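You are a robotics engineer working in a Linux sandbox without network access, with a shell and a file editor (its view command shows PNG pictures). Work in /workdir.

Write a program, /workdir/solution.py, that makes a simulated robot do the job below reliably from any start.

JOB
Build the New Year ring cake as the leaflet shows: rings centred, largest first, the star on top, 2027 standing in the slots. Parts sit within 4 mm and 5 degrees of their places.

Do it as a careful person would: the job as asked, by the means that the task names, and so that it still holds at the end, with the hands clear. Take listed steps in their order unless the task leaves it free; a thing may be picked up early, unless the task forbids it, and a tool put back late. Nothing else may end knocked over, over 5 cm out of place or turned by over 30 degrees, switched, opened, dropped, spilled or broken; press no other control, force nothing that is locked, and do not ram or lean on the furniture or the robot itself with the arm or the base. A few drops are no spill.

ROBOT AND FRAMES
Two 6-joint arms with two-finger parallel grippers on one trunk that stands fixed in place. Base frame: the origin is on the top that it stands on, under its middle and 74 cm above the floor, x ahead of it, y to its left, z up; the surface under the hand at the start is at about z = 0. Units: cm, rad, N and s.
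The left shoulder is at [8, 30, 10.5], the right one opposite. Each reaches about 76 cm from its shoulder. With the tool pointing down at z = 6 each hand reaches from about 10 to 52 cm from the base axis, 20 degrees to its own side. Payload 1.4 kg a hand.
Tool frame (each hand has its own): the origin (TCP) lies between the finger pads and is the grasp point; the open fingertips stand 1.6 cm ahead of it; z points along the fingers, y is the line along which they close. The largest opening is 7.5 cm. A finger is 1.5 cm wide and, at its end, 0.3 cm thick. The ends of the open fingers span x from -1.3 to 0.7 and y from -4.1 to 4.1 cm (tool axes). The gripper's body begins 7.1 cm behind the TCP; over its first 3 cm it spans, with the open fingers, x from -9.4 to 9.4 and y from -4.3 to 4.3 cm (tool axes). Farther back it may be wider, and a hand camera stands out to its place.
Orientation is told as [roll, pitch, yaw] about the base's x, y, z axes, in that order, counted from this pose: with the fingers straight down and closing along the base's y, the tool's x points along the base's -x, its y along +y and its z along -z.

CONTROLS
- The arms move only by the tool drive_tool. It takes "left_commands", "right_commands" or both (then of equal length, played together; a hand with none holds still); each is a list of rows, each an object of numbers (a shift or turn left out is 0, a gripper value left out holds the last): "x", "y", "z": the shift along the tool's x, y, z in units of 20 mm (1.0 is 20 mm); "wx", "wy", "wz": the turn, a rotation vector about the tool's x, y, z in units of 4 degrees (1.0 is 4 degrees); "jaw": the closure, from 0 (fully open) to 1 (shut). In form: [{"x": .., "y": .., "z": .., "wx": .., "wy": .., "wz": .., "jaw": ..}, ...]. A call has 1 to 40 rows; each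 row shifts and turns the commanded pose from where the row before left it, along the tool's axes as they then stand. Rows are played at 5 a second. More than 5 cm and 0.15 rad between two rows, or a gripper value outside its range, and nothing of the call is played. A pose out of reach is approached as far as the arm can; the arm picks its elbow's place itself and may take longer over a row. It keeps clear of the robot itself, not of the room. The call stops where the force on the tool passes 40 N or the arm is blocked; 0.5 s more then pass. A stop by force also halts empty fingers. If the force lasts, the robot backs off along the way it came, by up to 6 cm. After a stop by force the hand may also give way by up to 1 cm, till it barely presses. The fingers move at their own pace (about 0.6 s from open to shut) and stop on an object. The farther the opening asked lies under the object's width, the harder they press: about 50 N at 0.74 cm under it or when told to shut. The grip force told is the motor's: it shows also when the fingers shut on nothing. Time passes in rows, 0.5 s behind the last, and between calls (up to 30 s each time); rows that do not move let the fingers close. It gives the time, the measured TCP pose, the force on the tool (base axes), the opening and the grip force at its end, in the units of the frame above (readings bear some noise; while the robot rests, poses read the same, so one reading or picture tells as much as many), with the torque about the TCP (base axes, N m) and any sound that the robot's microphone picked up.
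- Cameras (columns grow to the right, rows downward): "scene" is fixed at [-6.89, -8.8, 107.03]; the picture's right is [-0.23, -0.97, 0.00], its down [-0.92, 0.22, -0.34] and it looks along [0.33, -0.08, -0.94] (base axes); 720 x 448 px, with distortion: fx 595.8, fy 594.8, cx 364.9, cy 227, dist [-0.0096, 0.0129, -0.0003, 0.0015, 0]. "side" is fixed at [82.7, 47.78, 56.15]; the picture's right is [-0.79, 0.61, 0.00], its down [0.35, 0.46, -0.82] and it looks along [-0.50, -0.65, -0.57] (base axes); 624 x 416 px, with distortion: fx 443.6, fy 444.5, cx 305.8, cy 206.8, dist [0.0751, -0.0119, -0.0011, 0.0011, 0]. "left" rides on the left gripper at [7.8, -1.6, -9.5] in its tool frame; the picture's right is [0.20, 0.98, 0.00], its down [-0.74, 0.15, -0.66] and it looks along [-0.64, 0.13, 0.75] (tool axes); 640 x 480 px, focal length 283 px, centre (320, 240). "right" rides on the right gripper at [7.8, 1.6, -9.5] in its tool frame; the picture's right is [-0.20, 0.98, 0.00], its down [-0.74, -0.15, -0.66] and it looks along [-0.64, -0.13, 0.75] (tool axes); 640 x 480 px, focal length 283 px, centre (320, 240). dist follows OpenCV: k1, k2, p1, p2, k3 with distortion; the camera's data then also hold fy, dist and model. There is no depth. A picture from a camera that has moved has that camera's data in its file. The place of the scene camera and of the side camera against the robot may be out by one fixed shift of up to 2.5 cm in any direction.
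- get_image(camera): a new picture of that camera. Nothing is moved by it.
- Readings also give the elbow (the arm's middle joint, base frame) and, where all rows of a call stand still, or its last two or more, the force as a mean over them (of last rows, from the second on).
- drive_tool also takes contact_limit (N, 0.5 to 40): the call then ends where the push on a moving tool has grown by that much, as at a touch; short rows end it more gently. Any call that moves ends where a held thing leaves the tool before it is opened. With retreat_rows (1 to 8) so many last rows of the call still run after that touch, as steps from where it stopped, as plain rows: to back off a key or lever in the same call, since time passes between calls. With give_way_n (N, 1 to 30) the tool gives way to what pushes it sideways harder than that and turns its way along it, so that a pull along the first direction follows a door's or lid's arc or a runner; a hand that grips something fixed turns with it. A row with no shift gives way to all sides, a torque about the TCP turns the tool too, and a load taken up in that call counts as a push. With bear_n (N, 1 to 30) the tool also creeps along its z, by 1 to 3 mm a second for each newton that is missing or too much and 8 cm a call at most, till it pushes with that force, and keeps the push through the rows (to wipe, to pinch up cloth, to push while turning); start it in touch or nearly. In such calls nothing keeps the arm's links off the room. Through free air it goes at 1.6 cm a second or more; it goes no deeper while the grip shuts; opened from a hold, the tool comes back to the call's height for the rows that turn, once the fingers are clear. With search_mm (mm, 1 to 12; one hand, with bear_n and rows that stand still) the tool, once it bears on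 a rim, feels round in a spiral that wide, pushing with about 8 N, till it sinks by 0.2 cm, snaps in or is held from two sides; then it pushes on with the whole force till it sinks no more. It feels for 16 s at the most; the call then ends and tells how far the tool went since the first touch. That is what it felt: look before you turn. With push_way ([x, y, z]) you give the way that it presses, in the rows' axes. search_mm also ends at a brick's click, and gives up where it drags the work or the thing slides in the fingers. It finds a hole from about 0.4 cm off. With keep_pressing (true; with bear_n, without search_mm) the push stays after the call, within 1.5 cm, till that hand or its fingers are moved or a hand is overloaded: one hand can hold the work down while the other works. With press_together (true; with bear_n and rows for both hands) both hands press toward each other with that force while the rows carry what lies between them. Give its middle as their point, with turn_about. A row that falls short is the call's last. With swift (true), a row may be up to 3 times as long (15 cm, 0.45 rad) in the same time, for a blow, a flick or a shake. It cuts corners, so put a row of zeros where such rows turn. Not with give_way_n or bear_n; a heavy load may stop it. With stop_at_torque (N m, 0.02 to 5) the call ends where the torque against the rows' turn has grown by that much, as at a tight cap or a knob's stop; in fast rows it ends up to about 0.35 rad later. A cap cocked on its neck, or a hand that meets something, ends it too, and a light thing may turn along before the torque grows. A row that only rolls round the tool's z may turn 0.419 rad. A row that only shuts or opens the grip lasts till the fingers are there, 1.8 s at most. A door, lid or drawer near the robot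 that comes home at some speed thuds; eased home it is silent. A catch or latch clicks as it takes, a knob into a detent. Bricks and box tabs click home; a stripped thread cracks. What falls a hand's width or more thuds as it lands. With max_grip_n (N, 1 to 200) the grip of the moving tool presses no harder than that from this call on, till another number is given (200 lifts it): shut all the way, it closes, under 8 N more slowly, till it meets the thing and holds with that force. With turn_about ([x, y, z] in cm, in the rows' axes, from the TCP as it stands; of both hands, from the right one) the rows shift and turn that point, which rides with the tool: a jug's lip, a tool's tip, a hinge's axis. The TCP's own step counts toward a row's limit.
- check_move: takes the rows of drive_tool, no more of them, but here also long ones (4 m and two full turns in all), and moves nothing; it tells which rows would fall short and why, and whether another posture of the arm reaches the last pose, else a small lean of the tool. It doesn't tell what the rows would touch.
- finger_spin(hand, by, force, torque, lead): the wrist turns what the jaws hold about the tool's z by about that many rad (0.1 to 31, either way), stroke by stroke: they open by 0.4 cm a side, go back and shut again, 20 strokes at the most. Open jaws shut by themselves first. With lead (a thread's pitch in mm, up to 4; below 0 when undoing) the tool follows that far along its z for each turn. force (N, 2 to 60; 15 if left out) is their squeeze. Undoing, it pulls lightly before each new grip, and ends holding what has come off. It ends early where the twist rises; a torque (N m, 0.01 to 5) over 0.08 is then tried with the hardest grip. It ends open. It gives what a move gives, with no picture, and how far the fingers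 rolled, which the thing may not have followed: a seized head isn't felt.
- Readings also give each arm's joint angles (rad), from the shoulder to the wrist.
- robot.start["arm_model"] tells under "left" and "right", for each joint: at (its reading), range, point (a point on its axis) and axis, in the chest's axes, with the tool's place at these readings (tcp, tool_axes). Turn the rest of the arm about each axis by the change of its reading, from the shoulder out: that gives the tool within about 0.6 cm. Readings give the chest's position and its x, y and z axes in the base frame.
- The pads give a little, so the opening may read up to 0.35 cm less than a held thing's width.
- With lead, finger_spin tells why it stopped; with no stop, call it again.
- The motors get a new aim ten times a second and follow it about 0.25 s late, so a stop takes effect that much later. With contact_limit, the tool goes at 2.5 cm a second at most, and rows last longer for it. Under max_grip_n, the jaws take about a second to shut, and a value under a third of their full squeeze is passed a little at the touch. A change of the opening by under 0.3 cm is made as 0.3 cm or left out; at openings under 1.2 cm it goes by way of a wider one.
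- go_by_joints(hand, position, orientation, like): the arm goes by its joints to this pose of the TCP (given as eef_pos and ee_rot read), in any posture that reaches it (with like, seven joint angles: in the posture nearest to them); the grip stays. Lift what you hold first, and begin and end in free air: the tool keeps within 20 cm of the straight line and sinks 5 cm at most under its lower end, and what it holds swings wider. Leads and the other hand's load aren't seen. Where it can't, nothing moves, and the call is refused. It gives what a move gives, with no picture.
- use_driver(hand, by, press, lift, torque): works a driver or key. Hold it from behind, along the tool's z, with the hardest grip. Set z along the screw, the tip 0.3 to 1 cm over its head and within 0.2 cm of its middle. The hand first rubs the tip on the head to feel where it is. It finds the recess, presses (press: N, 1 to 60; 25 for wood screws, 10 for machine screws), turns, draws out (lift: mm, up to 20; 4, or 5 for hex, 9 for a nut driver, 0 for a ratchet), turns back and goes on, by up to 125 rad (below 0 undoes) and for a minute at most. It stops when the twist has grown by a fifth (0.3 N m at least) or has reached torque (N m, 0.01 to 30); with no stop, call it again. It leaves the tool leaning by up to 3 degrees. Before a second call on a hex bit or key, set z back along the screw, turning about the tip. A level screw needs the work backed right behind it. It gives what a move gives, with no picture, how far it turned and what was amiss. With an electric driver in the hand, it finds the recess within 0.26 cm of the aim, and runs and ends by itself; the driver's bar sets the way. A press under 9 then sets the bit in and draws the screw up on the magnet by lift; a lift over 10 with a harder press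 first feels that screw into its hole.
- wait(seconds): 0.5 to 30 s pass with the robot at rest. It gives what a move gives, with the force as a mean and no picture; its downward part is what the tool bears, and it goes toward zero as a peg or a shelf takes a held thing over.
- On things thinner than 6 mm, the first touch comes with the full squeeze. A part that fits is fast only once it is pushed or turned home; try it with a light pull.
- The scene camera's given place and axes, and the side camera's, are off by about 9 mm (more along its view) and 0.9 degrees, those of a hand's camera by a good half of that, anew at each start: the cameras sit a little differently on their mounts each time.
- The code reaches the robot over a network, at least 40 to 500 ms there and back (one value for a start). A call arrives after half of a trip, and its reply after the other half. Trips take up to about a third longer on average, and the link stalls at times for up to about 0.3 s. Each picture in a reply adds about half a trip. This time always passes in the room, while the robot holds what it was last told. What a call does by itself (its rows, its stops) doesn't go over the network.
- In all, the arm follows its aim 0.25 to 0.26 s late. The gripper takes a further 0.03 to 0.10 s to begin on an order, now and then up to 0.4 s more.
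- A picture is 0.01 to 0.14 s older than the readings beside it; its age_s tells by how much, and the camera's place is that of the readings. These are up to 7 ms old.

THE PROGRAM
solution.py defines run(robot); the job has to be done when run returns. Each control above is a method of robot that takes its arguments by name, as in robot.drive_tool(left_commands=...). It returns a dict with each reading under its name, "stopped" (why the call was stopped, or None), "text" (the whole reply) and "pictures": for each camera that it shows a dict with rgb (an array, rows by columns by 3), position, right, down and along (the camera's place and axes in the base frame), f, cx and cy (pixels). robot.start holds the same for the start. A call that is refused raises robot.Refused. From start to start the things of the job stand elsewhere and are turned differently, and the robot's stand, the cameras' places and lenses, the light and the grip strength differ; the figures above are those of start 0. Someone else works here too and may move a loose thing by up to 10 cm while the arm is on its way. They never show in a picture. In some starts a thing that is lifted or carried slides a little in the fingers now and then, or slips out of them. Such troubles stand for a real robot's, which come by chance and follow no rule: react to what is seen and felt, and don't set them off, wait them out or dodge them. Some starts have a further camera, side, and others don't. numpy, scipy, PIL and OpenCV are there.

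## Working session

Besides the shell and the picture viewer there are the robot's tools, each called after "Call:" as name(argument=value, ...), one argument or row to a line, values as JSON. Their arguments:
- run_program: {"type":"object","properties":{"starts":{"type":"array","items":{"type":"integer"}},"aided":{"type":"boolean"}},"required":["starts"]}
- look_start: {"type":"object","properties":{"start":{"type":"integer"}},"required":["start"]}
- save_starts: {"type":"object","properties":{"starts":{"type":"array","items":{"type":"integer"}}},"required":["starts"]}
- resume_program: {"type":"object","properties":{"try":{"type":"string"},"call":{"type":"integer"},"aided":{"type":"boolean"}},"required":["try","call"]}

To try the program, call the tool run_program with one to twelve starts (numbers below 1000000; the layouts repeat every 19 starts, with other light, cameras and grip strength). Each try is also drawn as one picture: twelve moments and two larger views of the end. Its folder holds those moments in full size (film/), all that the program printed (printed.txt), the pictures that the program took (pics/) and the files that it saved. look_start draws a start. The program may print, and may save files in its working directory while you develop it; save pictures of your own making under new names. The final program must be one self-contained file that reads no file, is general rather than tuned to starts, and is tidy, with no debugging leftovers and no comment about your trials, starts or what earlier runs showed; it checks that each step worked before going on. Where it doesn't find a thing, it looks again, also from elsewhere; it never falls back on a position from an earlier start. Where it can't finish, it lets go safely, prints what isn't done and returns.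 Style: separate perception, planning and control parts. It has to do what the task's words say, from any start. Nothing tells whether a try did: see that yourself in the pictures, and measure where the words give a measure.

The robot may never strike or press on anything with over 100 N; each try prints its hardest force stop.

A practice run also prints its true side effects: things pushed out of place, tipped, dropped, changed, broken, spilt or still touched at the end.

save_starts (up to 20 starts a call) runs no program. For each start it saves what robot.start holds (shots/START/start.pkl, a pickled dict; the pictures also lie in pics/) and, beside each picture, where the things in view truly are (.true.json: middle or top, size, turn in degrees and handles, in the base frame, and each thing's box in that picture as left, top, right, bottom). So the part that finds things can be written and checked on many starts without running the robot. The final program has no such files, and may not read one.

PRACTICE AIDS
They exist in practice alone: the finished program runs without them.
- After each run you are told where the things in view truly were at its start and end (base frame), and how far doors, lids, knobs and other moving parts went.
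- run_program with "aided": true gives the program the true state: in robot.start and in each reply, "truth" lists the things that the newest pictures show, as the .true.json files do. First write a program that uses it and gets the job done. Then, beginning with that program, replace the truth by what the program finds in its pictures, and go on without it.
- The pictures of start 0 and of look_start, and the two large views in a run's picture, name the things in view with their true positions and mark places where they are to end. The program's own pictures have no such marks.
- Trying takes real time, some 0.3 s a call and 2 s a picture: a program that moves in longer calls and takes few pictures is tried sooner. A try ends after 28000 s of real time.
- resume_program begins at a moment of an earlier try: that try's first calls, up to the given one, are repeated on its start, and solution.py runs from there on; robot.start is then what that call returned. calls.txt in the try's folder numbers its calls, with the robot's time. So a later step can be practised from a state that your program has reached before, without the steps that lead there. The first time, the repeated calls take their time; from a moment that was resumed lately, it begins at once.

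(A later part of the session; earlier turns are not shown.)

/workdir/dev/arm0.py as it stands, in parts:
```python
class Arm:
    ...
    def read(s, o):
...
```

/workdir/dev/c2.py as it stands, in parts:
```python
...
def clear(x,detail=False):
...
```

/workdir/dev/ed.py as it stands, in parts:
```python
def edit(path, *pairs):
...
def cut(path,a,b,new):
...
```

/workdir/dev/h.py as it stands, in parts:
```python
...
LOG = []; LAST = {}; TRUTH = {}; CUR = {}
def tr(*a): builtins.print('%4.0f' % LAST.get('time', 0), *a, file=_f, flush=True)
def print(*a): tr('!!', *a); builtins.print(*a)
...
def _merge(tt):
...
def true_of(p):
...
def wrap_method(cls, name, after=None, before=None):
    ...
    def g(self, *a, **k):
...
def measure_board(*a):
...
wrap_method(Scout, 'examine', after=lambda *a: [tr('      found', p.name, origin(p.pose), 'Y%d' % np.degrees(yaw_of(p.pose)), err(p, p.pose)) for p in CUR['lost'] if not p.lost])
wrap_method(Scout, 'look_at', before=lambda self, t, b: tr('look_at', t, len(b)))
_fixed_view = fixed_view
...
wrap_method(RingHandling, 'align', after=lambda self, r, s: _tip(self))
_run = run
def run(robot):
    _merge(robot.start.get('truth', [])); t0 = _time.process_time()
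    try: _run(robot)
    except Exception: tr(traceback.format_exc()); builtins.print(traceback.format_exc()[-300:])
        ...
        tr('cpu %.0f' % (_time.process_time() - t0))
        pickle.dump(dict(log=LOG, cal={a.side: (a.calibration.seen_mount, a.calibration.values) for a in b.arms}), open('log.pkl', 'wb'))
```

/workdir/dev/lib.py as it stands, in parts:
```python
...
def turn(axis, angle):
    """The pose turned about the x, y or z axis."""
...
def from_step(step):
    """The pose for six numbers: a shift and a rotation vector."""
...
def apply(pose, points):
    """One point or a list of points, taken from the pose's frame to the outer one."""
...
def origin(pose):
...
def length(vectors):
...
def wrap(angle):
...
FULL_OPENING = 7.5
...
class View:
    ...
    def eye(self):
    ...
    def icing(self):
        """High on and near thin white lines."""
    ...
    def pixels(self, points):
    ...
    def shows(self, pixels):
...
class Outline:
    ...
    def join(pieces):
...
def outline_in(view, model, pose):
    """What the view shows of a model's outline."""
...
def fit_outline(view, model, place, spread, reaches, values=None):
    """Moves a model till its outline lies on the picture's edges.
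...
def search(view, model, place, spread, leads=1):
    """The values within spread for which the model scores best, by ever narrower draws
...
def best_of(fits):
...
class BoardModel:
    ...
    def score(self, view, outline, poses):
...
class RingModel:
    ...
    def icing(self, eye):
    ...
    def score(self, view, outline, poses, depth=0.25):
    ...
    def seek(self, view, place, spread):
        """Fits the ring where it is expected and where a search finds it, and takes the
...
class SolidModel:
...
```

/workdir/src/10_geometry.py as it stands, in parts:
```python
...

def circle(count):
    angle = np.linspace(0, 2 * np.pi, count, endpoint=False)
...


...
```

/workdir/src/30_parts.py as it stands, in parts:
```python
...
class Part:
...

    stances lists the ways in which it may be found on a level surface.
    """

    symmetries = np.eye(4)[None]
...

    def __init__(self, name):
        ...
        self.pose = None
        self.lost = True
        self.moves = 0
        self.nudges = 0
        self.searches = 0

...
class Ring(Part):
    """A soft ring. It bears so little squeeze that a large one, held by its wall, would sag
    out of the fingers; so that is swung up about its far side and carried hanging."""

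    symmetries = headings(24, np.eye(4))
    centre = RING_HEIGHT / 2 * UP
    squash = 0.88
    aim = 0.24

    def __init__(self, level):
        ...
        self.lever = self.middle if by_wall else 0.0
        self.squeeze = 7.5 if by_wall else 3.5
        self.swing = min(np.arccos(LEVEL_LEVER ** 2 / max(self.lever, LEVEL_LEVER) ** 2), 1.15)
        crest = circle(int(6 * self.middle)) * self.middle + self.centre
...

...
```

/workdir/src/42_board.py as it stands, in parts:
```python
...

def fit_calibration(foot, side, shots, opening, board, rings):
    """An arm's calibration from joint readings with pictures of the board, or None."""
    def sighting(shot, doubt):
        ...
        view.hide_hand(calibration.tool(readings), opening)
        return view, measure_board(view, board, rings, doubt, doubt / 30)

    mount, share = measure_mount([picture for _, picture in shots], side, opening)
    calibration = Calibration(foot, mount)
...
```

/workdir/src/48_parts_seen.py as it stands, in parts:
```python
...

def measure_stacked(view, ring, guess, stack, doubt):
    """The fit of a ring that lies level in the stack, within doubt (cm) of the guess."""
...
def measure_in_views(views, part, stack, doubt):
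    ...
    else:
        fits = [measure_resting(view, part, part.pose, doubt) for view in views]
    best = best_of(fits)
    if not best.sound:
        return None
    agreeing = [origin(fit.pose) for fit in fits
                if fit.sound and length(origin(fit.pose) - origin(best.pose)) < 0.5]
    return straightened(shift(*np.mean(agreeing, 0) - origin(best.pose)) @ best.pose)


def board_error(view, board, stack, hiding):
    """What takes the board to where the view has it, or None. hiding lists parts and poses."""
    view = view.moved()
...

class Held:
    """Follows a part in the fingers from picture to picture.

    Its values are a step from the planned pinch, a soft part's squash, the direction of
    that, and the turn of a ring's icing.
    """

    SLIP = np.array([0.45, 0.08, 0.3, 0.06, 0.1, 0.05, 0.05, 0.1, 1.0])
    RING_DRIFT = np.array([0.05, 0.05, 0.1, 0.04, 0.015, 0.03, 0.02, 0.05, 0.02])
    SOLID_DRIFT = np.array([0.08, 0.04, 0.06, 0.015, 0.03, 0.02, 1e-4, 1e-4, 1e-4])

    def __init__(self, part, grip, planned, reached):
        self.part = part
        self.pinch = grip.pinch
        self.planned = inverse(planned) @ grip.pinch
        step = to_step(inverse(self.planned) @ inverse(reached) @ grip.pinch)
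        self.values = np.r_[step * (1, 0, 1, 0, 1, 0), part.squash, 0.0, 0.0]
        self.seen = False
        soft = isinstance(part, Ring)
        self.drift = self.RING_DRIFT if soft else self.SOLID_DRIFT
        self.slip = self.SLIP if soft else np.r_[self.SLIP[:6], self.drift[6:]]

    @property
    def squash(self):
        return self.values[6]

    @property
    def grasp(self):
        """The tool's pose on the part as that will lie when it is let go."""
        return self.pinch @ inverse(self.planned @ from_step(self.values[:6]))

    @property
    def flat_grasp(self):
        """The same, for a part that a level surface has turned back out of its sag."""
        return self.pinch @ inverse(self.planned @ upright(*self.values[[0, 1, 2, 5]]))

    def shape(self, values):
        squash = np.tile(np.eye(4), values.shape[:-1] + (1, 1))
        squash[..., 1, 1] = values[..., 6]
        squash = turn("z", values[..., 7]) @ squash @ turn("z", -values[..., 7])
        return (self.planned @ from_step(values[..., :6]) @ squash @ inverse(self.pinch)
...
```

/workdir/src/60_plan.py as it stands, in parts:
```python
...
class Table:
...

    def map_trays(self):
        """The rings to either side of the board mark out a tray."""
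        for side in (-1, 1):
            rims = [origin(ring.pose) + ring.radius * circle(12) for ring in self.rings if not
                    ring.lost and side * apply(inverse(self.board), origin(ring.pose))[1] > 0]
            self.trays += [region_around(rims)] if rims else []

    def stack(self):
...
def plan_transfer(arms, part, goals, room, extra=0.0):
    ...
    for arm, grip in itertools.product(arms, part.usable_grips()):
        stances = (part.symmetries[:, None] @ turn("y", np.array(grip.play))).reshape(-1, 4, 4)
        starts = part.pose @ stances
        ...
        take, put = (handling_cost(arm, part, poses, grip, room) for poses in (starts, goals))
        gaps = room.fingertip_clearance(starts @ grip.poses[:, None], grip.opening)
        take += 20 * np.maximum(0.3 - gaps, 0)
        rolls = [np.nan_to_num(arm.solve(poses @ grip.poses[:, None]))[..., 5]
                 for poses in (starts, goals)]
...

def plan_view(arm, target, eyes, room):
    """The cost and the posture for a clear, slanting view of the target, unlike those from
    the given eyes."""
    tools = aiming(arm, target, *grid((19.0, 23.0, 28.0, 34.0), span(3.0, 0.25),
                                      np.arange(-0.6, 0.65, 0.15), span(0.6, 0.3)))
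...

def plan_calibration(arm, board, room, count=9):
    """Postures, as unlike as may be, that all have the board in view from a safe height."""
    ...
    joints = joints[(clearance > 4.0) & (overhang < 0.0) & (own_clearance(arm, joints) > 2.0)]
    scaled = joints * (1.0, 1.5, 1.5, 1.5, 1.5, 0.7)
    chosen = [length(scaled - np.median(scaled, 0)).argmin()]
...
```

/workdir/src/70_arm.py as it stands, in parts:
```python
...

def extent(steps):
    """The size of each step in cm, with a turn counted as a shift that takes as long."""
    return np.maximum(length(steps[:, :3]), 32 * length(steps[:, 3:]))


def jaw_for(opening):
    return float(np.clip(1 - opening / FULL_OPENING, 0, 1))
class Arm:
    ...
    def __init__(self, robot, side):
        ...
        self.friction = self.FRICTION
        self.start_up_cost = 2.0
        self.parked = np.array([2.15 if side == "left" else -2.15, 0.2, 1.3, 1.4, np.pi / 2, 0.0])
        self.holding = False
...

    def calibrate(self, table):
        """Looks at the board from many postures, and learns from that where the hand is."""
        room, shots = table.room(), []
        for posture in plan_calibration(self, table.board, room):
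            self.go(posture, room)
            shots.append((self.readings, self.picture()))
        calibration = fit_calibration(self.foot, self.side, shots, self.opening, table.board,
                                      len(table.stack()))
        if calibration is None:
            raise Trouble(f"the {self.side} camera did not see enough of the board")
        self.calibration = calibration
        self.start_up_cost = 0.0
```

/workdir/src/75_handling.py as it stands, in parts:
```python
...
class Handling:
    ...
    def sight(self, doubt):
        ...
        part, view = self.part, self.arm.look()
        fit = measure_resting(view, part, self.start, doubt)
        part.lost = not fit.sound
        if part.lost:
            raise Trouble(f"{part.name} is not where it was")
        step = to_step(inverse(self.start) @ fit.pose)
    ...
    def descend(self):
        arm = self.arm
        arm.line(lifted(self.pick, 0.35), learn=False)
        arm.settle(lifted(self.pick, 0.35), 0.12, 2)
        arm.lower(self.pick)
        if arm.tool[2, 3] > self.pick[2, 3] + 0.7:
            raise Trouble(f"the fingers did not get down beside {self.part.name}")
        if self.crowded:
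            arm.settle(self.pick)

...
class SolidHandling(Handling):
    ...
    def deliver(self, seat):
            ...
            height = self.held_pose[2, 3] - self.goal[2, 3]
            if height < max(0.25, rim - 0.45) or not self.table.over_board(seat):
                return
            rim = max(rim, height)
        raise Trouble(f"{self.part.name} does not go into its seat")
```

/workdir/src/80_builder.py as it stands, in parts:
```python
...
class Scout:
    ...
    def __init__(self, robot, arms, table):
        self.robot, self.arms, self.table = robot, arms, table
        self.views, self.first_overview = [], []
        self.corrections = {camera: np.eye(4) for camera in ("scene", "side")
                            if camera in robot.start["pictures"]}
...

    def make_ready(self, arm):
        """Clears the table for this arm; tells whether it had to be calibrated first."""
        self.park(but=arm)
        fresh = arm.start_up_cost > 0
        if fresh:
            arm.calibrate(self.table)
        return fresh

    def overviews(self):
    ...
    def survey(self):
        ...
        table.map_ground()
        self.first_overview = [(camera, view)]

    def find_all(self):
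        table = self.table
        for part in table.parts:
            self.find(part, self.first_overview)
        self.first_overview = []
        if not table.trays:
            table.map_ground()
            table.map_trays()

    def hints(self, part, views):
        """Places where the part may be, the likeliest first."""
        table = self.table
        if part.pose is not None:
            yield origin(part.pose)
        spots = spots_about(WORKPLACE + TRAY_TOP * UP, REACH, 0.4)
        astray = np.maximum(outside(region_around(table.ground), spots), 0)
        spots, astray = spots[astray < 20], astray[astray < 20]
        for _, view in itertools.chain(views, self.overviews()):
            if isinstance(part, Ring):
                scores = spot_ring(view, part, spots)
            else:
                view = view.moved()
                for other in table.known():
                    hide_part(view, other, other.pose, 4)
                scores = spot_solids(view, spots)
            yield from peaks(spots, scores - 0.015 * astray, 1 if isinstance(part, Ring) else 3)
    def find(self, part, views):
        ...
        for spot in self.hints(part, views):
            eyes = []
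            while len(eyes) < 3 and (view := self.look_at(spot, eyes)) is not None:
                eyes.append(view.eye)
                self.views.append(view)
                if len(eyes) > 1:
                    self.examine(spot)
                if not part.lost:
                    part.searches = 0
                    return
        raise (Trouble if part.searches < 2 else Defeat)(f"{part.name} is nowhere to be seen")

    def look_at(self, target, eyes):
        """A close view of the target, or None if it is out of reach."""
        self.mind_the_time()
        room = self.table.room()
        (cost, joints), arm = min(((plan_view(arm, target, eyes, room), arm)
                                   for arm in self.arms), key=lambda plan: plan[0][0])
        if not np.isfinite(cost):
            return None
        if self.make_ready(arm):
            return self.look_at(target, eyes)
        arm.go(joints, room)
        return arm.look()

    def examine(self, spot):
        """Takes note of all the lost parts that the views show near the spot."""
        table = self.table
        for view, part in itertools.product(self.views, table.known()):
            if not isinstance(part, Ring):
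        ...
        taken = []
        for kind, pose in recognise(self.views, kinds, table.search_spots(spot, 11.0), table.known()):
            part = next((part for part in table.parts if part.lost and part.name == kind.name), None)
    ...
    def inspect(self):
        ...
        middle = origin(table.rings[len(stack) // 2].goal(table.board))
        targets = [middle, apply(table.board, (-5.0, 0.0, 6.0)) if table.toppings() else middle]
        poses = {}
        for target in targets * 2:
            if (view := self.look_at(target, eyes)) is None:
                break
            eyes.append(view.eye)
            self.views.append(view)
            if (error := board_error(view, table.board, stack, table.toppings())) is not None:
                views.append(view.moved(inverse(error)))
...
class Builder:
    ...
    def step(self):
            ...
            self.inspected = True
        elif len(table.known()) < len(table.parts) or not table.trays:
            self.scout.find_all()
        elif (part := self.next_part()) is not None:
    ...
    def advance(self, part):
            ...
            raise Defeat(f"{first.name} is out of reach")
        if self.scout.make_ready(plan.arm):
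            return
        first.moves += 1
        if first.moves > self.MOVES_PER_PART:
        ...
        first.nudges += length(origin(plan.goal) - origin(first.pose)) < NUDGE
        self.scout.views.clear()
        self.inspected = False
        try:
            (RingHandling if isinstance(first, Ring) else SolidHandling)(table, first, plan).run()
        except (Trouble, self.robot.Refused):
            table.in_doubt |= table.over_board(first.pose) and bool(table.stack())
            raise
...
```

```bash
cd /workdir/dev; cat > k6.py <<'E'
from v1 import *
from w5 import truth_pose
T=Table([np.eye(4)]*2)
def fit_ring(view,ring,guess,doubt):
    spread = np.array([doubt, doubt, 0.25, .02, .02, 1.0])
    return model_of(ring,True).seek(view, lambda values: guess @ from_step(values * (1, 1, 1, 1, 1, 0)) @ turn("z", values[..., 5]), spread)
for run in ['037_start110','037_start113','031_start7']:
    L=load(run)
    for i,e in enumerate(L[:32]):
        if e.get('tag') in('look_at','sight','run') and 'side' in e and 'held' not in L[i-1] and L[i-1].get('tag')!=e.get('tag') or e.get('tag')=='look_at':
            v=view_of(e);o=[]
            for r in T.rings:
                t=e['truth']['almond ring%.1f'%(2*r.radius)];g=truth_pose(e,t)
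                if g[2,3]>.6 or not v.shows(v.pixels(apply(g,r.spheres[:,:3]))).mean()>.5: continue
                f=fit_ring(v,r,g,.8);o.append('L%d d%d %.2f %+.1f'%(r.level,length(origin(g)-v.eye),f.share,np.degrees(wrap(f.values[5]*r.waves)/r.waves)))
            if o: print(run,i,e['tag'],' | '.join(o))
E
python3 k6.py
```

```text
037_start110 10 look_at L0 d32 0.81 -6.8 | L2 d35 0.85 -8.1 | L5 d44 0.81 +0.3 | L6 d32 0.86 +12.8 | L8 d35 0.85 -17.6
037_start110 11 look_at L0 d27 0.89 -6.7 | L6 d27 0.86 -12.5
037_start110 12 look_at L0 d42 0.74 +6.6 | L6 d42 0.87 -12.7
037_start110 14 look_at L6 d43 0.87 -12.7
037_start110 16 look_at L0 d47 0.63 -6.9 | L5 d58 0.70 -0.9 | L6 d47 0.68 -12.4
037_start110 18 look_at L8 d36 0.88 +17.4
037_start110 20 look_at L1 d46 0.81 -1.0 | L3 d31 0.81 -0.8 | L4 d42 0.89 +9.6 | L7 d46 0.73 -1.0
037_start110 21 look_at L1 d40 0.81 -0.7 | L3 d26 0.89 -0.6 | L7 d40 0.83 -0.3 | L9 d26 0.83 -0.8
037_start110 22 sight L0 d18 0.93 +6.8 | L2 d35 0.85 +7.9 | L6 d18 0.88 +12.7 | L8 d35 0.72 +17.7
037_start113 10 look_at L0 d46 0.70 +6.6 | L3 d37 0.88 -0.7 | L6 d46 0.78 -12.8 | L9 d37 0.81 -0.1
037_start113 13 look_at L3 d34 0.92 -0.7 | L9 d34 0.78 -0.4
037_start113 15 look_at L3 d34 0.91 -0.5 | L4 d45 0.88 +9.2 | L9 d34 0.80 -0.7
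037_start113 16 look_at L0 d32 0.77 -6.8 | L5 d43 0.70 -0.0 | L6 d32 0.76 -12.7
037_start113 17 look_at L2 d35 0.86 +8.0 | L4 d68 0.82 +9.9 | L6 d24 0.91 +12.6
037_start113 18 sight L0 d16 0.75 +6.7 | L5 d21 0.85 -0.5 | L6 d16 0.85 +12.8
031_start7 10 look_at L2 d47 0.79 +7.6 | L8 d47 0.84 +17.7
031_start7 11 look_at L0 d45 0.68 +6.8 | L6 d45 0.75 +12.7
031_start7 12 look_at L4 d56 0.84 -9.8
031_start7 13 look_at L2 d50 0.82 -7.9 | L3 d39 0.78 -0.7 | L4 d43 0.84 +9.6 | L8 d50 0.74 +17.6 | L9 d39 0.74 -1.1
031_start7 14 look_at L4 d41 0.85 +9.8
031_start7 15 look_at L0 d59 0.48 +6.5 | L6 d59 0.48 +12.3
031_start7 16 look_at L0 d31 0.76 -6.9 | L2 d33 0.87 +8.0 | L5 d43 0.86 -0.2 | L6 d31 0.83 +12.8 | L8 d33 0.88 +17.9
031_start7 17 look_at L2 d34 0.86 +8.0 | L8 d34 0.85 +17.4
031_start7 18 sight L0 d21 0.89 +6.7 | L2 d37 0.82 +8.0 | L5 d38 0.87 -0.9 | L6 d21 0.92 +12.6 | L8 d37 0.79 +17.8
```

```bash
cd /workdir/runs; python3 - <<'E'
import glob,re,numpy as np
D=[];S=[]
for f in sorted(glob.glob('03[17]_*/trace.txt')+glob.glob('02[4-7]_*/trace.txt')):
    L=open(f).read().split('\n');name=''
    for i,l in enumerate(L):
        if ' cost ' in l: name=l[5:25];first=True
        m=re.search(r'lowered to (\S+) (.*)',l)
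        if m:
            if first:
                D.append(float(m[1]))
                if float(m[1])>.22: print(f[:12],name,l.strip(),'|',L[i+1].strip()[:90])
            elif 'figure' in name or 'star' in name:
                z=re.search(r'OFF .* z(\S+)',L[i+1]); S.append((float(m[1])-.25,float(z[1]) if z else 9,'star' in name))
            first=False
print(len(D),np.percentile(D,[5,25,50,75,95]))
S=np.array(S)
for st in (0,1):
    print('seated',np.sort(S[(S[:,2]==st)&(np.abs(S[:,1])<.15),0]).round(2));print('not',S[(S[:,2]==st)&(np.abs(S[:,1])>=.15),:2].round(2).tolist())
E
```

```text
025_start6/t a figure 0 right cos 561     lowered to 0.55 [ 2.  -0.1  4.7] | 561     #122 held 0.51 0.78/14 [ 0.14  0.03  0.06 -0.02  0.06  0.01  1.  ] err [-0.01 -0. 
026_start7/t the star right cost  931     lowered to 0.23 [3.  1.2 4. ] | 931     #159 held 0.73 4.26/11 [ 0.33 -0.02  0.09  0.01 -0.01 -0.06  1.  ] err [ 0.4  -0.2
026_start7/t the star right cost  974     lowered to 0.97 [6.1 2.  5.3] | 974     #168 held 0.79 4.23/11 [-0.05  0.01  0.04 -0.02  0.03 -0.02  1.  ] err [ 0.28 -0.3
026_start7/t the star right cost  1144     lowered to 0.86 [2.9 1.3 2.9] | 1144     #201 held 0.76 4.23/10 [ 0.44 -0.01 -0.19 -0.04  0.03 -0.01  1.  ] err [ 0.36 -0.
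026_start7/t the star right cost  1328     lowered to 0.91 [7.6 2.9 7. ] | 1328     #235 held 0.82 4.23/10 [ 0.22  0.02  0.05 -0.01  0.   -0.01  1.  ] err [ 0.24 -0.
026_start7/t the star right cost  1515     lowered to 0.94 [3.4 1.3 2.6] | 1515     #272 held 0.84 4.26/11 [ 0.54  0.    0.2   0.01  0.02 -0.04  1.  ] err [ 0.23 -0.
026_start7/t the star right cost  1710     lowered to 0.85 [3.5 1.1 3.1] | 1710     #310 held 0.80 4.23/11 [-0.17 -0.01 -0.03 -0.01 -0.02 -0.02  1.  ] err [ 0.24 -0.
026_start7/t the star right cost  1898     lowered to 0.89 [5.4 2.5 3.3] | 1898     #345 held 0.82 4.26/10 [ 0.17 -0.03  0.17  0.01  0.02 -0.05  1.  ] err [ 0.36 -0.
031_start7/t the 14.8 cm ring rig 243     lowered to 1.36 [0.1 0.1 0.2] | 252 !! the fingers did not close well on the 14.8 cm ring
031_start7/t the 14.8 cm ring rig 266     lowered to 0.64 [ 6.4 -4.2 -0.8] | 270     #32 held 0.74 1.26/3 [-0.07  0.01 -0.55 -0.02  0.01  0.02  0.92] err [-0.7  -1.03 
031_start9/t the 16.0 cm ring rig 143     lowered to 0.24 [ 0.1  0.1 -0.3] | 147     #18 held 0.81 1.38/3 [ 0.   -0.   -0.08 -0.02  0.02  0.03  0.9 ] err [-0.28  0.94 
031_start9/t the 8.8 cm ring righ 693     lowered to 1.01 [ 5.4 11.9  0.9] | 701 !! the fingers did not close well on the 8.8 cm ring
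037_start113 the 10.0 cm ring rig 518     lowered to 0.54 [-6.4 -6.5 -2.3] | 521     #88 held 0.73 1.19/4 [-0.32  0.01 -0.55  0.01 -0.01 -0.    0.87] err [ 0.81 -0.09 
037_start113 the 8.8 cm ring righ 569     lowered to 0.27 [-1.3 -0.8  1.5] | 572     #98 held 0.92 1.35/3 [ 0.06 -0.07  0.04 -0.01  0.    0.03  0.87] err [-0.36  0.28 
104 [-0.2485 -0.14   -0.02    0.09    0.8855]
seated [-0.32 -0.3  -0.22 -0.16 -0.16 -0.11 -0.02  0.    0.01  0.03  0.06]
not [[0.31, 0.5], [0.31, 0.5], [0.5, 0.7], [0.32, 0.5], [-0.18, 0.5], [-0.25, 0.7], [-0.4, 0.4], [-0.18, 0.3], [1.89, 0.7], [1.48, 0.7], [1.61, 0.7], [1.53, 0.7], [0.56, 0.5], [1.79, 0.7], [1.1, 0.4]]
seated [-0.23 -0.19 -0.15 -0.12 -0.06 -0.05 -0.04  0.1 ]
not [[0.69, 0.9], [0.54, 0.9], [0.51, 0.9], [0.54, 0.9], [0.7, 0.9], [0.67, 0.9], [0.74, 0.9], [0.52, 0.9], [0.49, 0.8], [0.59, 0.8], [0.66, 0.9], [0.55, 0.8], [0.56, 0.8], [0.53, 0.8], [-0.18, -0.2], [0.62, 0.8], [0.72, 0.9], [0.66, 0.9], [0.64, 0.8], [0.58, 0.8], [0.65, 0.9], [0.57, 0.7], [0.53, 0.8], [0.5, 0.7], [0.58, 0.9], [0.52, 0.8], [0.52, 0.9], [0.6, 0.9], [0.63, 0.9], [-0.18, -0.2], [0.77, 0.9], [0.77, 0.9], [0.52, 0.7], [0.46, 9.0], [0.75, 0.9], [0.7, 0.9], [0.53, 0.7], [0.48, 0.7], [0.61, 0.9], [0.62, 0.9], [0.58, 0.8], [0.49, 0.8], [1.3, 1.1]]
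```

```bash
cd /workdir/dev; for f in g1 g2 g3; do echo "# $f"; head -20 $f.py | cut -c1-200; done; grep -l 'resum' ../runs/*/calls.txt | head; head -3 ../runs/038_start9/calls.txt | cut -c1-200; grep -n 'END\|!!' ../runs/026_start9/trace.txt | cut -c1-150 | tail -24; tail -3 ../runs/026_start9/calls.txt | cut -c1-150
```

```text
# g1
# ---- experiment: grip recipes
def st(a): return '%.2f/%.0f' % (a.opening, LAST[a.side + '_grip_force'])
def build(self):
    table = self.table
    for arm in self.arms: arm.wake()
    self.survey()
    recipes = [(7.5, 2), (6.5, None), (5, None), (4, None), (7.5, 4), (6, 2)]
    for k, part in enumerate(table.rings[:8]):
        plan = plan_transfer(self.arms[:1], part, part.pose[None] @ part.symmetries, table.room(part))
        if not np.isfinite(plan.cost): continue
        if plan.arm.start_up_cost:
            plan.arm.calibrate(table); plan = plan_transfer(self.arms[:1], part, part.pose[None] @ part.symmetries, table.room(part))
        h = RingHandling(table, part, plan); _start(h); a = h.arm
        try:
            h.approach()
            for j in range(4):
                lim, fr = recipes[(k * 4 + j) % len(recipes)]
                t0 = LAST['time']; o = []
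                try:
                    a.set_opening(0, lim); o.append('%.1fs ' % (LAST['time'] - t0) + st(a))
# g2
from v1 import *
for run in ['025_start1','025_start3','025_start6','026_start2','026_start7','026_start9']:
    L=load(run);print(run)
    for i,e in enumerate(L):
        if 'held' in e and 'held' not in L[i-1] and e['part']<8:
            p=L[i-1]; 
            # planned pick z = hover z - 2.5
            print('  ring',e['part'],'z before %.2f after %.2f'%(e['held'][2],e['after'][2]),'tool drop from hover %.2f'%(p['tool'][2,3]-e['tool'][2,3]),'xy',origin(e['tool']-p['tool'])[:2],'open',e['
# g3
def build(self):
    a = self.arms[1]; a.anchor(raised(a, a.joints, 16.0))
    def show(tag): tr(tag, 'aim-read', np.round(a.aim - a.readings, 3).tolist(), 'q', a.readings, '|', ' '.join(l for l in LAST['text'].split('\n') if not re.match(r'(left|right|chest|time)', l))[:400
    import re
    q = np.array([-0.66, 0.60, 0.75, 1.45, 1.57, -0.14])
    a.travel([q]); show('start')
    for d in (.06, .1, .13, .18, .3):
        a.travel([q + (0, 0, 0, d, 0, 0)]); show('out %.2f' % d)
        a.travel([q]); show('back')
    a.anchor(a.readings); show('anchored')
    a.anchor(a.readings); show('anchored')
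    a.travel([q + (0, 0.1, -0.3, 0, 0, 0)]); show('stretch')
    a.travel([q + (0, 0.1, -0.48, 0, 0, 0)]); show('stretch')
    a.travel([q]); show('back')
    tr(LAST['text'])
Builder.build = build
1 1.0 s go_by_joints
2 7.0 s drive_tool
3 8.1 s go_by_joints
23: 146 !! the right arm was stopped: stopped in row 11 (right hand): the held thing left the tool; the commanded pose is now the measured one
119: 503 !! the 10.0 cm ring is not where it was
173: 684 !! the right arm was stopped: stopped in row 5 (right hand): the held thing left the tool; the commanded pose is now the measured one
267: 957 !! the right arm was stopped: stopped in row 8 (right hand): the held thing left the tool; the commanded pose is now the measured one
284: 966 END the 16.0 cm ring OFF [-0.1   0.03] z0.0 T0 Y-60
285: 966 END the 14.8 cm ring OFF [0.   0.13] z0.0 T0 Y31
286: 966 END the 13.6 cm ring OFF [0.   0.03] z0.0 T0 Y-44
287: 966 END the 12.4 cm ring OFF [-0.1   0.13] z0.0 T0 Y45
288: 966 END the 11.2 cm ring OFF [0.   0.13] z0.0 T0 Y77
289: 966 END the 10.0 cm ring OFF [0.1  0.03] z0.0 T0 Y-27
290: 966 END the 8.8 cm ring OFF [-0.1   0.03] z0.0 T0 Y-31
291: 966 END the 7.6 cm ring OFF [0.2  0.13] z0.0 T0 Y33
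292: 966 END the 6.4 cm ring OFF [-0.1   0.03] z0.0 T0 Y-15
293: 966 END the 5.2 cm ring OFF [0.   0.13] z0.0 T0 Y44
294: 966 END the star OFF [0.   0.13] z-0.1 T0 Y-1
295: 966 END a figure 2 OFF [-10.96  -5.95] z-0.4 T0 Y-11
296: 966 END a figure 0 OFF [ -7.4  -13.84] z-1.2 T90 Y266
297: 966 END a figure 2 OFF [-0.03  0.07] z0.0 T0 Y0
298: 966 END a figure 7 OFF [0.03 0.07] z0.0 T0 Y1
601 964.2 s drive_tool
602 964.5 s get_image
603 966.0 s wait
```

```bash
cd /workdir/dev; cat > e1.py <<'E'
from ed import *
# ---- parts
edit('src/30_parts.py',
('''    stances lists the ways in which it may be found on a level surface.
    """
''','''    stances lists the ways in which it may be found on a level surface, symmetries the turns
    that leave it as it is, and sides those of them from which it may be taken.
    """
'''),
('''        self.lost = True
        self.moves = 0
''','''        self.sides = self.symmetries
        self.lost = True
        self.failed_picks = []
        self.moves = 0
'''),
('''    out of the fingers; so that is swung up about its far side and carried hanging."""
''','''    out of the fingers; so that is swung up about its far side and carried hanging.

    The wall is made of straight lengths, and bears the squeeze best where two of them meet.
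    """
'''),
('''        self.squeeze = 7.5 if by_wall else 3.5
''','''        self.squeeze = 5.0 if by_wall else 3.5
        self.sides = headings(16 if level < 6 else 12, np.eye(4)) if by_wall else self.symmetries
'''))
# ---- seen
edit('src/48_parts_seen.py',
('''def measure_stacked(view''','''def measure_heading(view, rings, usual):
    """Which way the rings on one tray face. Each one's icing tells that up to a wave."""
    yaws = usual + span(np.pi / 2, 0.005)
    votes = 0.3 * np.cos(4 * (yaws - usual))
    for ring in rings:
        fit = measure_resting(view, ring, ring.pose, 1.0)
        votes += fit.sound * np.cos(ring.waves * (yaws - yaw_of(ring.pose) - fit.values[5]))
    return yaws[votes.argmax()]


def measure_stacked(view'''),
('''    else:
        fits = [measure_resting(view, part, part.pose, doubt) for view in views]
    best = best_of(fits)
    if not best.sound:
        return None
''','''    else:
        fits = [measure_resting(view, part, part.pose, doubt) for view in views]
        leaning = [measure_resting(view, part, part.pose, doubt, 0.15) for view in views]
        merits = [evidence(views, part, fit.pose).sum() if fit.sound else -np.inf
                  for fit in fits + leaning]
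        if max(merits[len(fits):]) > 1.2 * max(0, *merits[:len(fits)]) + 10:
            return straightened((fits + leaning)[np.argmax(merits)].pose)
    best = best_of(fits)
    if not best.sound:
        return None
'''))
cut('src/48_parts_seen.py','class Held:','','''class Held:
    """Follows a part in the fingers from picture to picture.

    Its values are a step from the planned pinch, a soft part's squash, the direction of
    that, and the turn of a ring's icing. Drift and slip tell by how much they may change.
    One picture hardly shows how far off a slim part is, so for that the first and the third
    of these count across and along the camera's ray.
    """

    RING_DRIFT = np.array([0.05, 0.05, 0.1, 0.04, 0.015, 0.03, 0.02, 0.05, 0.02])
    RING_SLIP = np.array([0.45, 0.08, 0.3, 0.06, 0.1, 0.05, 0.05, 0.1, 1.0])
    SOLID_DRIFT = np.array([0.08, 0.04, 0.025, 0.015, 0.02, 0.02, 1e-4, 1e-4, 1e-4])
    SOLID_SLIP = np.array([0.45, 0.05, 0.06, 0.06, 0.08, 0.05, 1e-4, 1e-4, 1e-4])

    def __init__(self, part, grip, planned, reached):
        self.part = part
        self.pinch = grip.pinch
        self.planned = inverse(planned) @ grip.pinch
        step = to_step(inverse(self.planned) @ inverse(reached) @ grip.pinch)
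        self.values = np.r_[step * (1, 0, 1, 0, 1, 0), part.squash, 0.0, 0.0]
        self.axes = np.eye(len(self.values))
        self.seen = False
        self.soft = isinstance(part, Ring)
        self.drift = self.RING_DRIFT if self.soft else self.SOLID_DRIFT
        self.slip = self.RING_SLIP if self.soft else self.SOLID_SLIP

    @property
    def squash(self):
        return self.values[6]

    @property
    def grasp(self):
        """The tool's pose on the part as that will lie when it is let go."""
        return self.pinch @ inverse(self.planned @ from_step(self.values[:6]))

    @property
    def flat_grasp(self):
        """The same, for a part that a level surface has turned back out of its sag."""
        return self.pinch @ inverse(self.planned @ upright(*self.values[[0, 1, 2, 5]]))

    def shape(self, values):
        squash = np.tile(np.eye(4), values.shape[:-1] + (1, 1))
        squash[..., 1, 1] = values[..., 6]
        squash = turn("z", values[..., 7]) @ squash @ turn("z", -values[..., 7])
        return (self.planned @ from_step(values[..., :6]) @ squash @ inverse(self.pinch)
                @ turn("z", values[..., 8]))

    def slid(self, view, model, place):
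        """Fits that start from slides along the pads: the best one for each height or pitch."""
        outline = outline_in(view, model, place(0 * self.values))
        second, reach = (2, 0.5) if self.soft else (4, 0.16)
        for value in span(reach, reach / 2) if len(outline.points) > 8 else ():
            slides = np.zeros((25, len(self.values)))
            slides[:, 0], slides[:, second] = np.linspace(-1.2, 1.2, 25), value
            lead = slides[model.score(view, outline, place(slides)).argmax()]
            fit = fit_outline(view, model, lambda change: place(lead + change), 2 * self.drift,
                              (4, 3, 2, 2))
            fit.values = fit.values + lead
            yield fit

    def update(self, view, tool, may_jump=True):
        """Measures the part anew; returns the share of its outline that the view bears out."""
        def place(change):
            return tool @ self.shape(self.values + change @ self.axes)

        if not self.soft:
            ray = view.eye - apply(tool @ self.shape(self.values), self.part.centre)
            x, _, z = ray @ (tool @ self.planned)[:3, :3]
            self.axes[:3, :3] = turn("y", -np.arctan2(x, z))[:3, :3]
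        model = model_of(self.part)
        fit = fit_outline(view, model, place, self.drift, (5, 3, 2))
        if may_jump:
            jumped = best_of([model.seek(view, place, self.slip), *self.slid(view, model, place)])
            gain = 1.03 if self.soft else 1.1
            fit = jumped if jumped.support > gain * fit.support + 3 or not self.seen else fit
        if fit.share > 0.5:
            self.values, self.seen = self.values + fit.values @ self.axes, True
        return fit.share

    def sink(self, tool, depth):
        """Takes the part to be so much lower than was thought, along the camera's ray."""
        rise = ((tool @ self.planned)[:3, :3] @ self.axes[2, :3])[2]
        self.values = self.values - self.axes[2] * depth / max(rise, 0.5)

''')
# ---- plan
edit('src/60_plan.py',
('''    def map_trays(self):
        """The rings to either side of the board mark out a tray."""
        for side in (-1, 1):
            rims = [origin(ring.pose) + ring.radius * circle(12) for ring in self.rings if not
                    ring.lost and side * apply(inverse(self.board), origin(ring.pose))[1] > 0]
            self.trays += [region_around(rims)] if rims else []
''','''    def batches(self):
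        """The rings to either side of the board, where each lot lies on its own tray."""
        batches = ([ring for ring in self.rings if not self.over_board(ring.pose)
                    and side * apply(inverse(self.board), origin(ring.pose))[1] > 0]
                   for side in (-1, 1))
        return [rings for rings in batches if rings]

    def map_trays(self):
        self.trays = [region_around([origin(ring.pose) + ring.radius * circle(12)
                                     for ring in rings]) for rings in self.batches()]
'''),
('start_up_cost','handicap'),
('''        stances = (part.symmetries[:, None] @ turn("y", np.array(grip.play))).reshape(-1, 4, 4)''',
 '''        stances = (part.sides[:, None] @ turn("y", np.array(grip.play))).reshape(-1, 4, 4)'''),
('''        gaps = room.fingertip_clearance(starts @ grip.poses[:, None], grip.opening)
        take += 20 * np.maximum(0.3 - gaps, 0)
''','''        picks = starts @ grip.poses[:, None]
        take += 20 * np.maximum(0.3 - room.fingertip_clearance(picks, grip.opening), 0)
        for failed in part.failed_picks:
            take += 1.5 * np.exp(-(extent(to_step(inverse(failed) @ picks)) / 6) ** 2)
'''),
('''def plan_view(arm, target, eyes, room):
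    """The cost and the posture for a clear, slanting view of the target, unlike those from
    the given eyes."""
''','''def plan_view(arm, target, eyes, room, front=None):
    """The cost and the posture for a clear, slanting view of the target, unlike those from
    the given eyes; from the direction front, if that is given."""
'''),
('''    cost = (posture_cost(arm, tools, room, FULL_OPENING) + 3 * arm.handicap
            + 15 * (np.arccos(unit(rays)[:, 2]) - 0.55) ** 2 + 0.15 * length(rays)
            + 2 * np.maximum(2.0 - sight, 0)
            + sum(8 * np.exp(-(length(unit(rays) - unit(eye - target)) / 0.5) ** 2) for eye in eyes))
''','''    ways = unit(rays)
    askew = np.arccos(ways[:, 2]) - 0.55 if front is None else length(ways - unit(front))
    cost = (posture_cost(arm, tools, room, FULL_OPENING) + 3 * arm.handicap + 15 * askew ** 2
            + 0.15 * length(rays) + 2 * np.maximum(2.0 - sight, 0)
            + sum(8 * np.exp(-(length(ways - unit(eye - target)) / 0.5) ** 2) for eye in eyes))
'''))
edit('src/10_geometry.py',('''def circle(count):''','''def extent(steps):
    """The size of each step in cm, with a turn counted as a shift that takes as long."""
    return np.maximum(length(steps[..., :3]), 32 * length(steps[..., 3:]))


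def circle(count):'''))
edit('src/70_arm.py',('''def extent(steps):
    """The size of each step in cm, with a turn counted as a shift that takes as long."""
    return np.maximum(length(steps[:, :3]), 32 * length(steps[:, 3:]))


''',''),
('''        self.start_up_cost = 2.0
''','''        self.handicap = 0.0
        self.views = []
'''),
('''        self.calibration = calibration
        self.start_up_cost = 0.0
''','''        self.calibration = calibration
'''))
# ---- handling
edit('src/75_handling.py',
('''        fit = measure_resting(view, part, self.start, doubt)
        part.lost''','''        fit = measure_resting(view, part, self.start, doubt)
        if not fit.sound:
            fit = measure_resting(view, part, self.start, 2 * doubt, 0.05)
        part.lost'''),
('''        arm.lower(self.pick)
        if arm.tool[2, 3] > self.pick[2, 3] + 0.7:
''','''        arm.lower(self.pick)
        if arm.tool[2, 3] > self.pick[2, 3] + 0.25:
            arm.lower(self.pick)
        if arm.tool[2, 3] > self.pick[2, 3] + 0.55:
'''),
('''        arm = self.arm
        arm.grip(0.0, self.part.squeeze)
        arm.play([{}], max_grip_n=2.5)
        if arm.grip_force > 9.0 or arm.opening < 0.72 * self.grip.width:
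            raise Trouble(f"the fingers did not close well on {self.part.name}")
''','''        arm, ring = self.arm, self.part
        least = (0.72 if ring.failed_picks else 0.81) * self.grip.width
        arm.grip(0.0, ring.squeeze)
        if arm.opening > least:
            arm.play([{}], max_grip_n=2.5)
        if arm.opening < least:
            ring.pose = ring.pose @ turn("z", np.pi / len(ring.sides))
            raise Trouble(f"{ring.name} gives too much in the fingers")
'''),
('''            if height < max(0.25, rim - 0.45) or not self.table.over_board(seat):
                return
            rim = max(rim, height)
''','''            if height < max(0.22, rim - 0.45) or not self.table.over_board(seat):
                return
            if height > self.part.seat_depth + 0.15:
                self.held.sink(arm.tool, height - self.part.seat_depth + 0.15)
            rim = max(rim, self.held_pose[2, 3] - self.goal[2, 3])
'''))
# ---- builder
edit('src/80_builder.py',
('''        self.views, self.first_overview = [], []
''','''        self.first_overview = []
'''),
('''        fresh = arm.start_up_cost > 0
        if fresh:
            arm.calibrate(self.table)
        return fresh
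''','''        fresh = not arm.calibration.sightings
        if fresh:
            arm.calibrate(self.table)
        return fresh
'''),
('''        self.first_overview = [(camera, view)]

    def find_all(self):
        table = self.table
        for part in table.parts:
            self.find(part, self.first_overview)
        self.first_overview = []
        if not table.trays:
            table.map_ground()
            table.map_trays()
''','''        self.first_overview = [(camera, view)]
        distances = [length(origin(arm.foot) - origin(table.board)) for arm in self.arms]
        for arm, distance in zip(self.arms, distances):
            arm.handicap = min((distance - min(distances)) / 10, 2.0)

    def take_stock(self):
        """While the board is bare: calibrates the arms, and finds the parts and their trays."""
        table = self.table
        for arm in sorted(self.arms, key=lambda arm: -arm.handicap):
            self.make_ready(arm)
        self.find_all()
        table.map_ground()
        for rings in table.batches():
            _, view = self.look_at(np.mean([origin(ring.pose) for ring in rings], 0), [], self.arms)
            yaw = measure_heading(view, rings, yaw_of(table.board) - np.pi / 2) if view else 0.0
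            for ring in rings:
                ring.pose = upright(*origin(ring.pose), yaw)
        zero, seven = table.figures[YEAR.index("0")], table.figures[YEAR.index("7")]
        if zero.pose[:3, 0] @ seven.pose[:3, 0] < 0:
            zero.pose = zero.pose @ turn("z", np.pi)
        table.map_trays()

    def find_all(self):
        for part in self.table.parts:
            self.find(part, self.first_overview)
        self.first_overview = []
'''),
('''            eyes = []
            while len(eyes) < 3 and (view := self.look_at(spot, eyes)) is not None:
                eyes.append(view.eye)
                self.views.append(view)
                if len(eyes) > 1:
                    self.examine(spot)
                if not part.lost:
                    part.searches = 0
                    return
''','''            eyes, arms = [], self.arms
            while len(eyes) < 3:
                arm, view = self.look_at(spot, eyes, arms)
                if view is None:
                    break
                eyes, arms = [*eyes, view.eye], [arm]
                if len(eyes) > 1:
                    self.examine(spot, arm.views)
                if not part.lost:
                    part.searches = 0
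                    return
'''),
('''    def look_at(self, target, eyes):
        """A close view of the target, or None if it is out of reach."""
        self.mind_the_time()
        room = self.table.room()
        (cost, joints), arm = min(((plan_view(arm, target, eyes, room), arm)
                                   for arm in self.arms), key=lambda plan: plan[0][0])
        if not np.isfinite(cost):
            return None
        if self.make_ready(arm):
            return self.look_at(target, eyes)
        arm.go(joints, room)
        return arm.look()

    def examine(self, spot):''','''    def look_at(self, target, eyes, arms, front=None):
        """The arm that can look at the target best, and its view; None if it is out of reach."""
        self.mind_the_time()
        room = self.table.room()
        (cost, joints), arm = min(((plan_view(arm, target, eyes, room, front), arm)
                                   for arm in arms), key=lambda plan: plan[0][0])
        if not np.isfinite(cost):
            return arm, None
        self.make_ready(arm)
        arm.go(joints, room)
        arm.views.append(arm.look())
        return arm, arm.views[-1]

    def examine(self, spot, views):'''),
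('itertools.product(self.views, table.known())','itertools.product(views, table.known())'),
('recognise(self.views, kinds','recognise(views, kinds'),
('''        targets = [middle, apply(table.board, (-5.0, 0.0, 6.0)) if table.toppings() else middle]
        poses = {}
        for target in targets * 2:
            if (view := self.look_at(target, eyes)) is None:
                break
            eyes.append(view.eye)
            self.views.append(view)
''','''        slots = apply(table.board, (SLOT_AHEAD + 2, 0.0, 5.0)), UP - table.board[:3, 0]
        poses = {}
        for target, front in [slots if table.toppings() else (middle, None), (middle, None)] * 2:
            if (view := self.look_at(target, eyes, self.arms, front)[1]) is None:
                continue
            eyes.append(view.eye)
'''),
('''        elif len(table.known()) < len(table.parts) or not table.trays:
''','''        elif not table.trays:
            self.scout.take_stock()
        elif len(table.known()) < len(table.parts):
'''),
('''        if self.scout.make_ready(plan.arm):
            return
''','''        self.scout.make_ready(plan.arm)
'''),
('''        """Clears the table for this arm; tells whether it had to be calibrated first."""
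        self.park(but=arm)
        fresh = not arm.calibration.sightings
        if fresh:
            arm.calibrate(self.table)
        return fresh
''','''        self.park(but=arm)
        if not arm.calibration.sightings:
            arm.calibrate(self.table)
'''),
('''        self.scout.views.clear()
        self.inspected = False
        try:
            (RingHandling if isinstance(first, Ring) else SolidHandling)(table, first, plan).run()
        except (Trouble, self.robot.Refused):
''','''        for arm in self.arms:
            arm.views.clear()
        self.inspected = False
        handling = (RingHandling if isinstance(first, Ring) else SolidHandling)(table, first, plan)
        pick = handling.pick
        try:
            handling.run()
        except (Trouble, self.robot.Refused):
            first.failed_picks.append(pick)
'''))
edit('dev/h.py',("before=lambda self, t, b: tr('look_at', t, len(b)))","before=lambda self, t, b, *a: tr('look_at', t, len(b)))\n_measure_heading = measure_heading\ndef measure_heading(v, rings, u):\n    CUR['tag'] = 'examine'; y = _measure_heading(v, rings, u); CUR['tag'] = None; tr('heading %.1f' % np.degrees(y), (true_of(rings[0]) or {}).get('yaw'), *CUR.pop('fits', [])); return y"))
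E
python3 e1.py && ./build.sh dev/h.py && grep -n 'start_up\|self.views' ../src/*.py
```

```text
../src/70_arm.py:38:        self.views = []
```

```bash
cd /workdir/dev; cat > e2.py <<'E'
from ed import *
edit('src/75_handling.py',
('''        least = (0.72 if ring.failed_picks else 0.81) * self.grip.width
''','''        least = 0.76 * self.grip.width
'''))
cut('src/70_arm.py','    def calibrate(self, table):','\n\n\0' if 0 else '','''    def calibrate(self, table):
        """Looks at the board from many postures, and learns from that where the hand is.
        An arm that does not see enough of it is left out of the work."""
        room, shots = table.room(), []
        for count in (9, 14):
            for posture in plan_calibration(self, table.board, room, count)[len(shots):]:
                self.go(posture, room)
                shots.append((self.readings, self.picture()))
            calibration = fit_calibration(self.foot, self.side, shots, self.opening, table.board)
            if calibration is not None:
                self.calibration = calibration
                return
        self.handicap = np.inf


''')
edit('src/42_board.py',('def fit_calibration(foot, side, shots, opening, board, rings):','def fit_calibration(foot, side, shots, opening, board):'),
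('measure_board(view, board, rings, doubt, doubt / 30)','measure_board(view, board, 0, doubt, doubt / 30)'),
('''    mount, share = measure_mount(''','''    if not shots:
        return None
    mount, share = measure_mount('''))
edit('src/60_plan.py',('def plan_calibration(arm, board, room, count=9):','def plan_calibration(arm, board, room, count):'),
('''    scaled = joints * (1.0, 1.5''','''    if len(joints) < count:
        return list(joints)
    scaled = joints * (1.0, 1.5'''))
edit('src/80_builder.py',('''    def make_ready(self, arm):
        self.park(but=arm)
        if not arm.calibration.sightings:
            arm.calibrate(self.table)

''',''),
('''            self.make_ready(arm)
        self.find_all()''','''            if not arm.calibration.sightings:
                self.park(but=arm)
                arm.calibrate(table)
        self.find_all()'''),
('self.make_ready(arm)','self.park(but=arm)'),('self.scout.make_ready(plan.arm)','self.scout.park(but=plan.arm)'))
edit('dev/h.py',('''_run = run
def run(robot):
    _merge(robot.start.get('truth', [])); t0 = _time.process_time()
''','''class Proxy:
    def __init__(self, robot): self.__dict__.update(_r=robot, start=robot.start, Refused=robot.Refused, count=0)
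    def __getattr__(self, name):
        def call(**k):
            self.count += 1
            return getattr(self._r, name)(**k)
        return call
STATES = []; RESUME = None
PART_KEYS = ('pose', 'lost', 'slot', 'moves', 'nudges', 'failed_picks')
def _checkpoint(self):
    t = self.table
    STATES.append(copy.deepcopy(dict(call=self.robot.count, time=LAST['time'], model=self.robot.start['arm_model'], cams=list(self.scout.corrections), corrections=self.scout.corrections,
        parts=[{k: v for k, v in vars(p).items() if k in PART_KEYS} for p in t.parts], table={k: getattr(t, k) for k in ('board', 'ground', 'trays', 'in_doubt')}, figures=[t.parts.index(f) for f in self.figures],
        arms=[dict({k: getattr(a, k) for k in ('aim', 'friction', 'handicap')}, cal=vars(a.calibration)) for a in self.arms], truth=TRUTH)))
    tr('-- state %d call %d' % (len(STATES) - 1, self.robot.count))
wrap_method(Builder, 'step', before=_checkpoint)
def _restore(self):
    s = RESUME; t = self.table
    for p, d in zip(t.parts, s['parts']): vars(p).update(d)
    vars(t).update(s['table']); self.figures = [t.parts[i] for i in s['figures']]; self.scout.corrections = s['corrections']; TRUTH.update(s['truth'])
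    for a, d in zip(self.arms, s['arms']): vars(a.calibration).update(d.pop('cal')); vars(a).update(d)
_run = run
def run(robot):
    robot = Proxy(robot)
    if RESUME:
        robot.count = RESUME['call']; robot.start = dict(robot.wait(seconds=.5), arm_model=RESUME['model'], pictures=dict.fromkeys(RESUME['cams']))
        Arm.wake = lambda self: None; Scout.survey = lambda self: _restore(CUR['builder'])
    _merge(robot.start.get('truth', [])); t0 = _time.process_time()
'''),
("        pickle.dump(dict(log=LOG,","        pickle.dump(STATES, open('states.pkl', 'wb'))\n        pickle.dump(dict(log=LOG,"))
E
python3 e2.py; cat > resume.sh <<'E'
#!/bin/bash
# resume.sh RUN STATE [extra.py]
cd /workdir; python3 - $1 $2 <<'PY'
import pickle,sys,base64
s=pickle.load(open(f'/workdir/runs/{sys.argv[1]}/states.pkl','rb'))[int(sys.argv[2])]
open('/workdir/dev/_res.py','w').write('import base64\nRESUME = pickle.loads(base64.b64decode(%r))\n'%base64.b64encode(pickle.dumps(s)))
print('call',s['call'],'time',s['time'])
PY
dev/build.sh dev/h.py dev/_res.py $3
E
chmod +x resume.sh; ./build.sh dev/h.py; tail -8 ../src/70_arm.py
```

```text
                shots.append((self.readings, self.picture()))
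            calibration = fit_calibration(self.foot, self.side, shots, self.opening, table.board)
            if calibration is not None:
                self.calibration = calibration
                return
        self.handicap = np.inf
```

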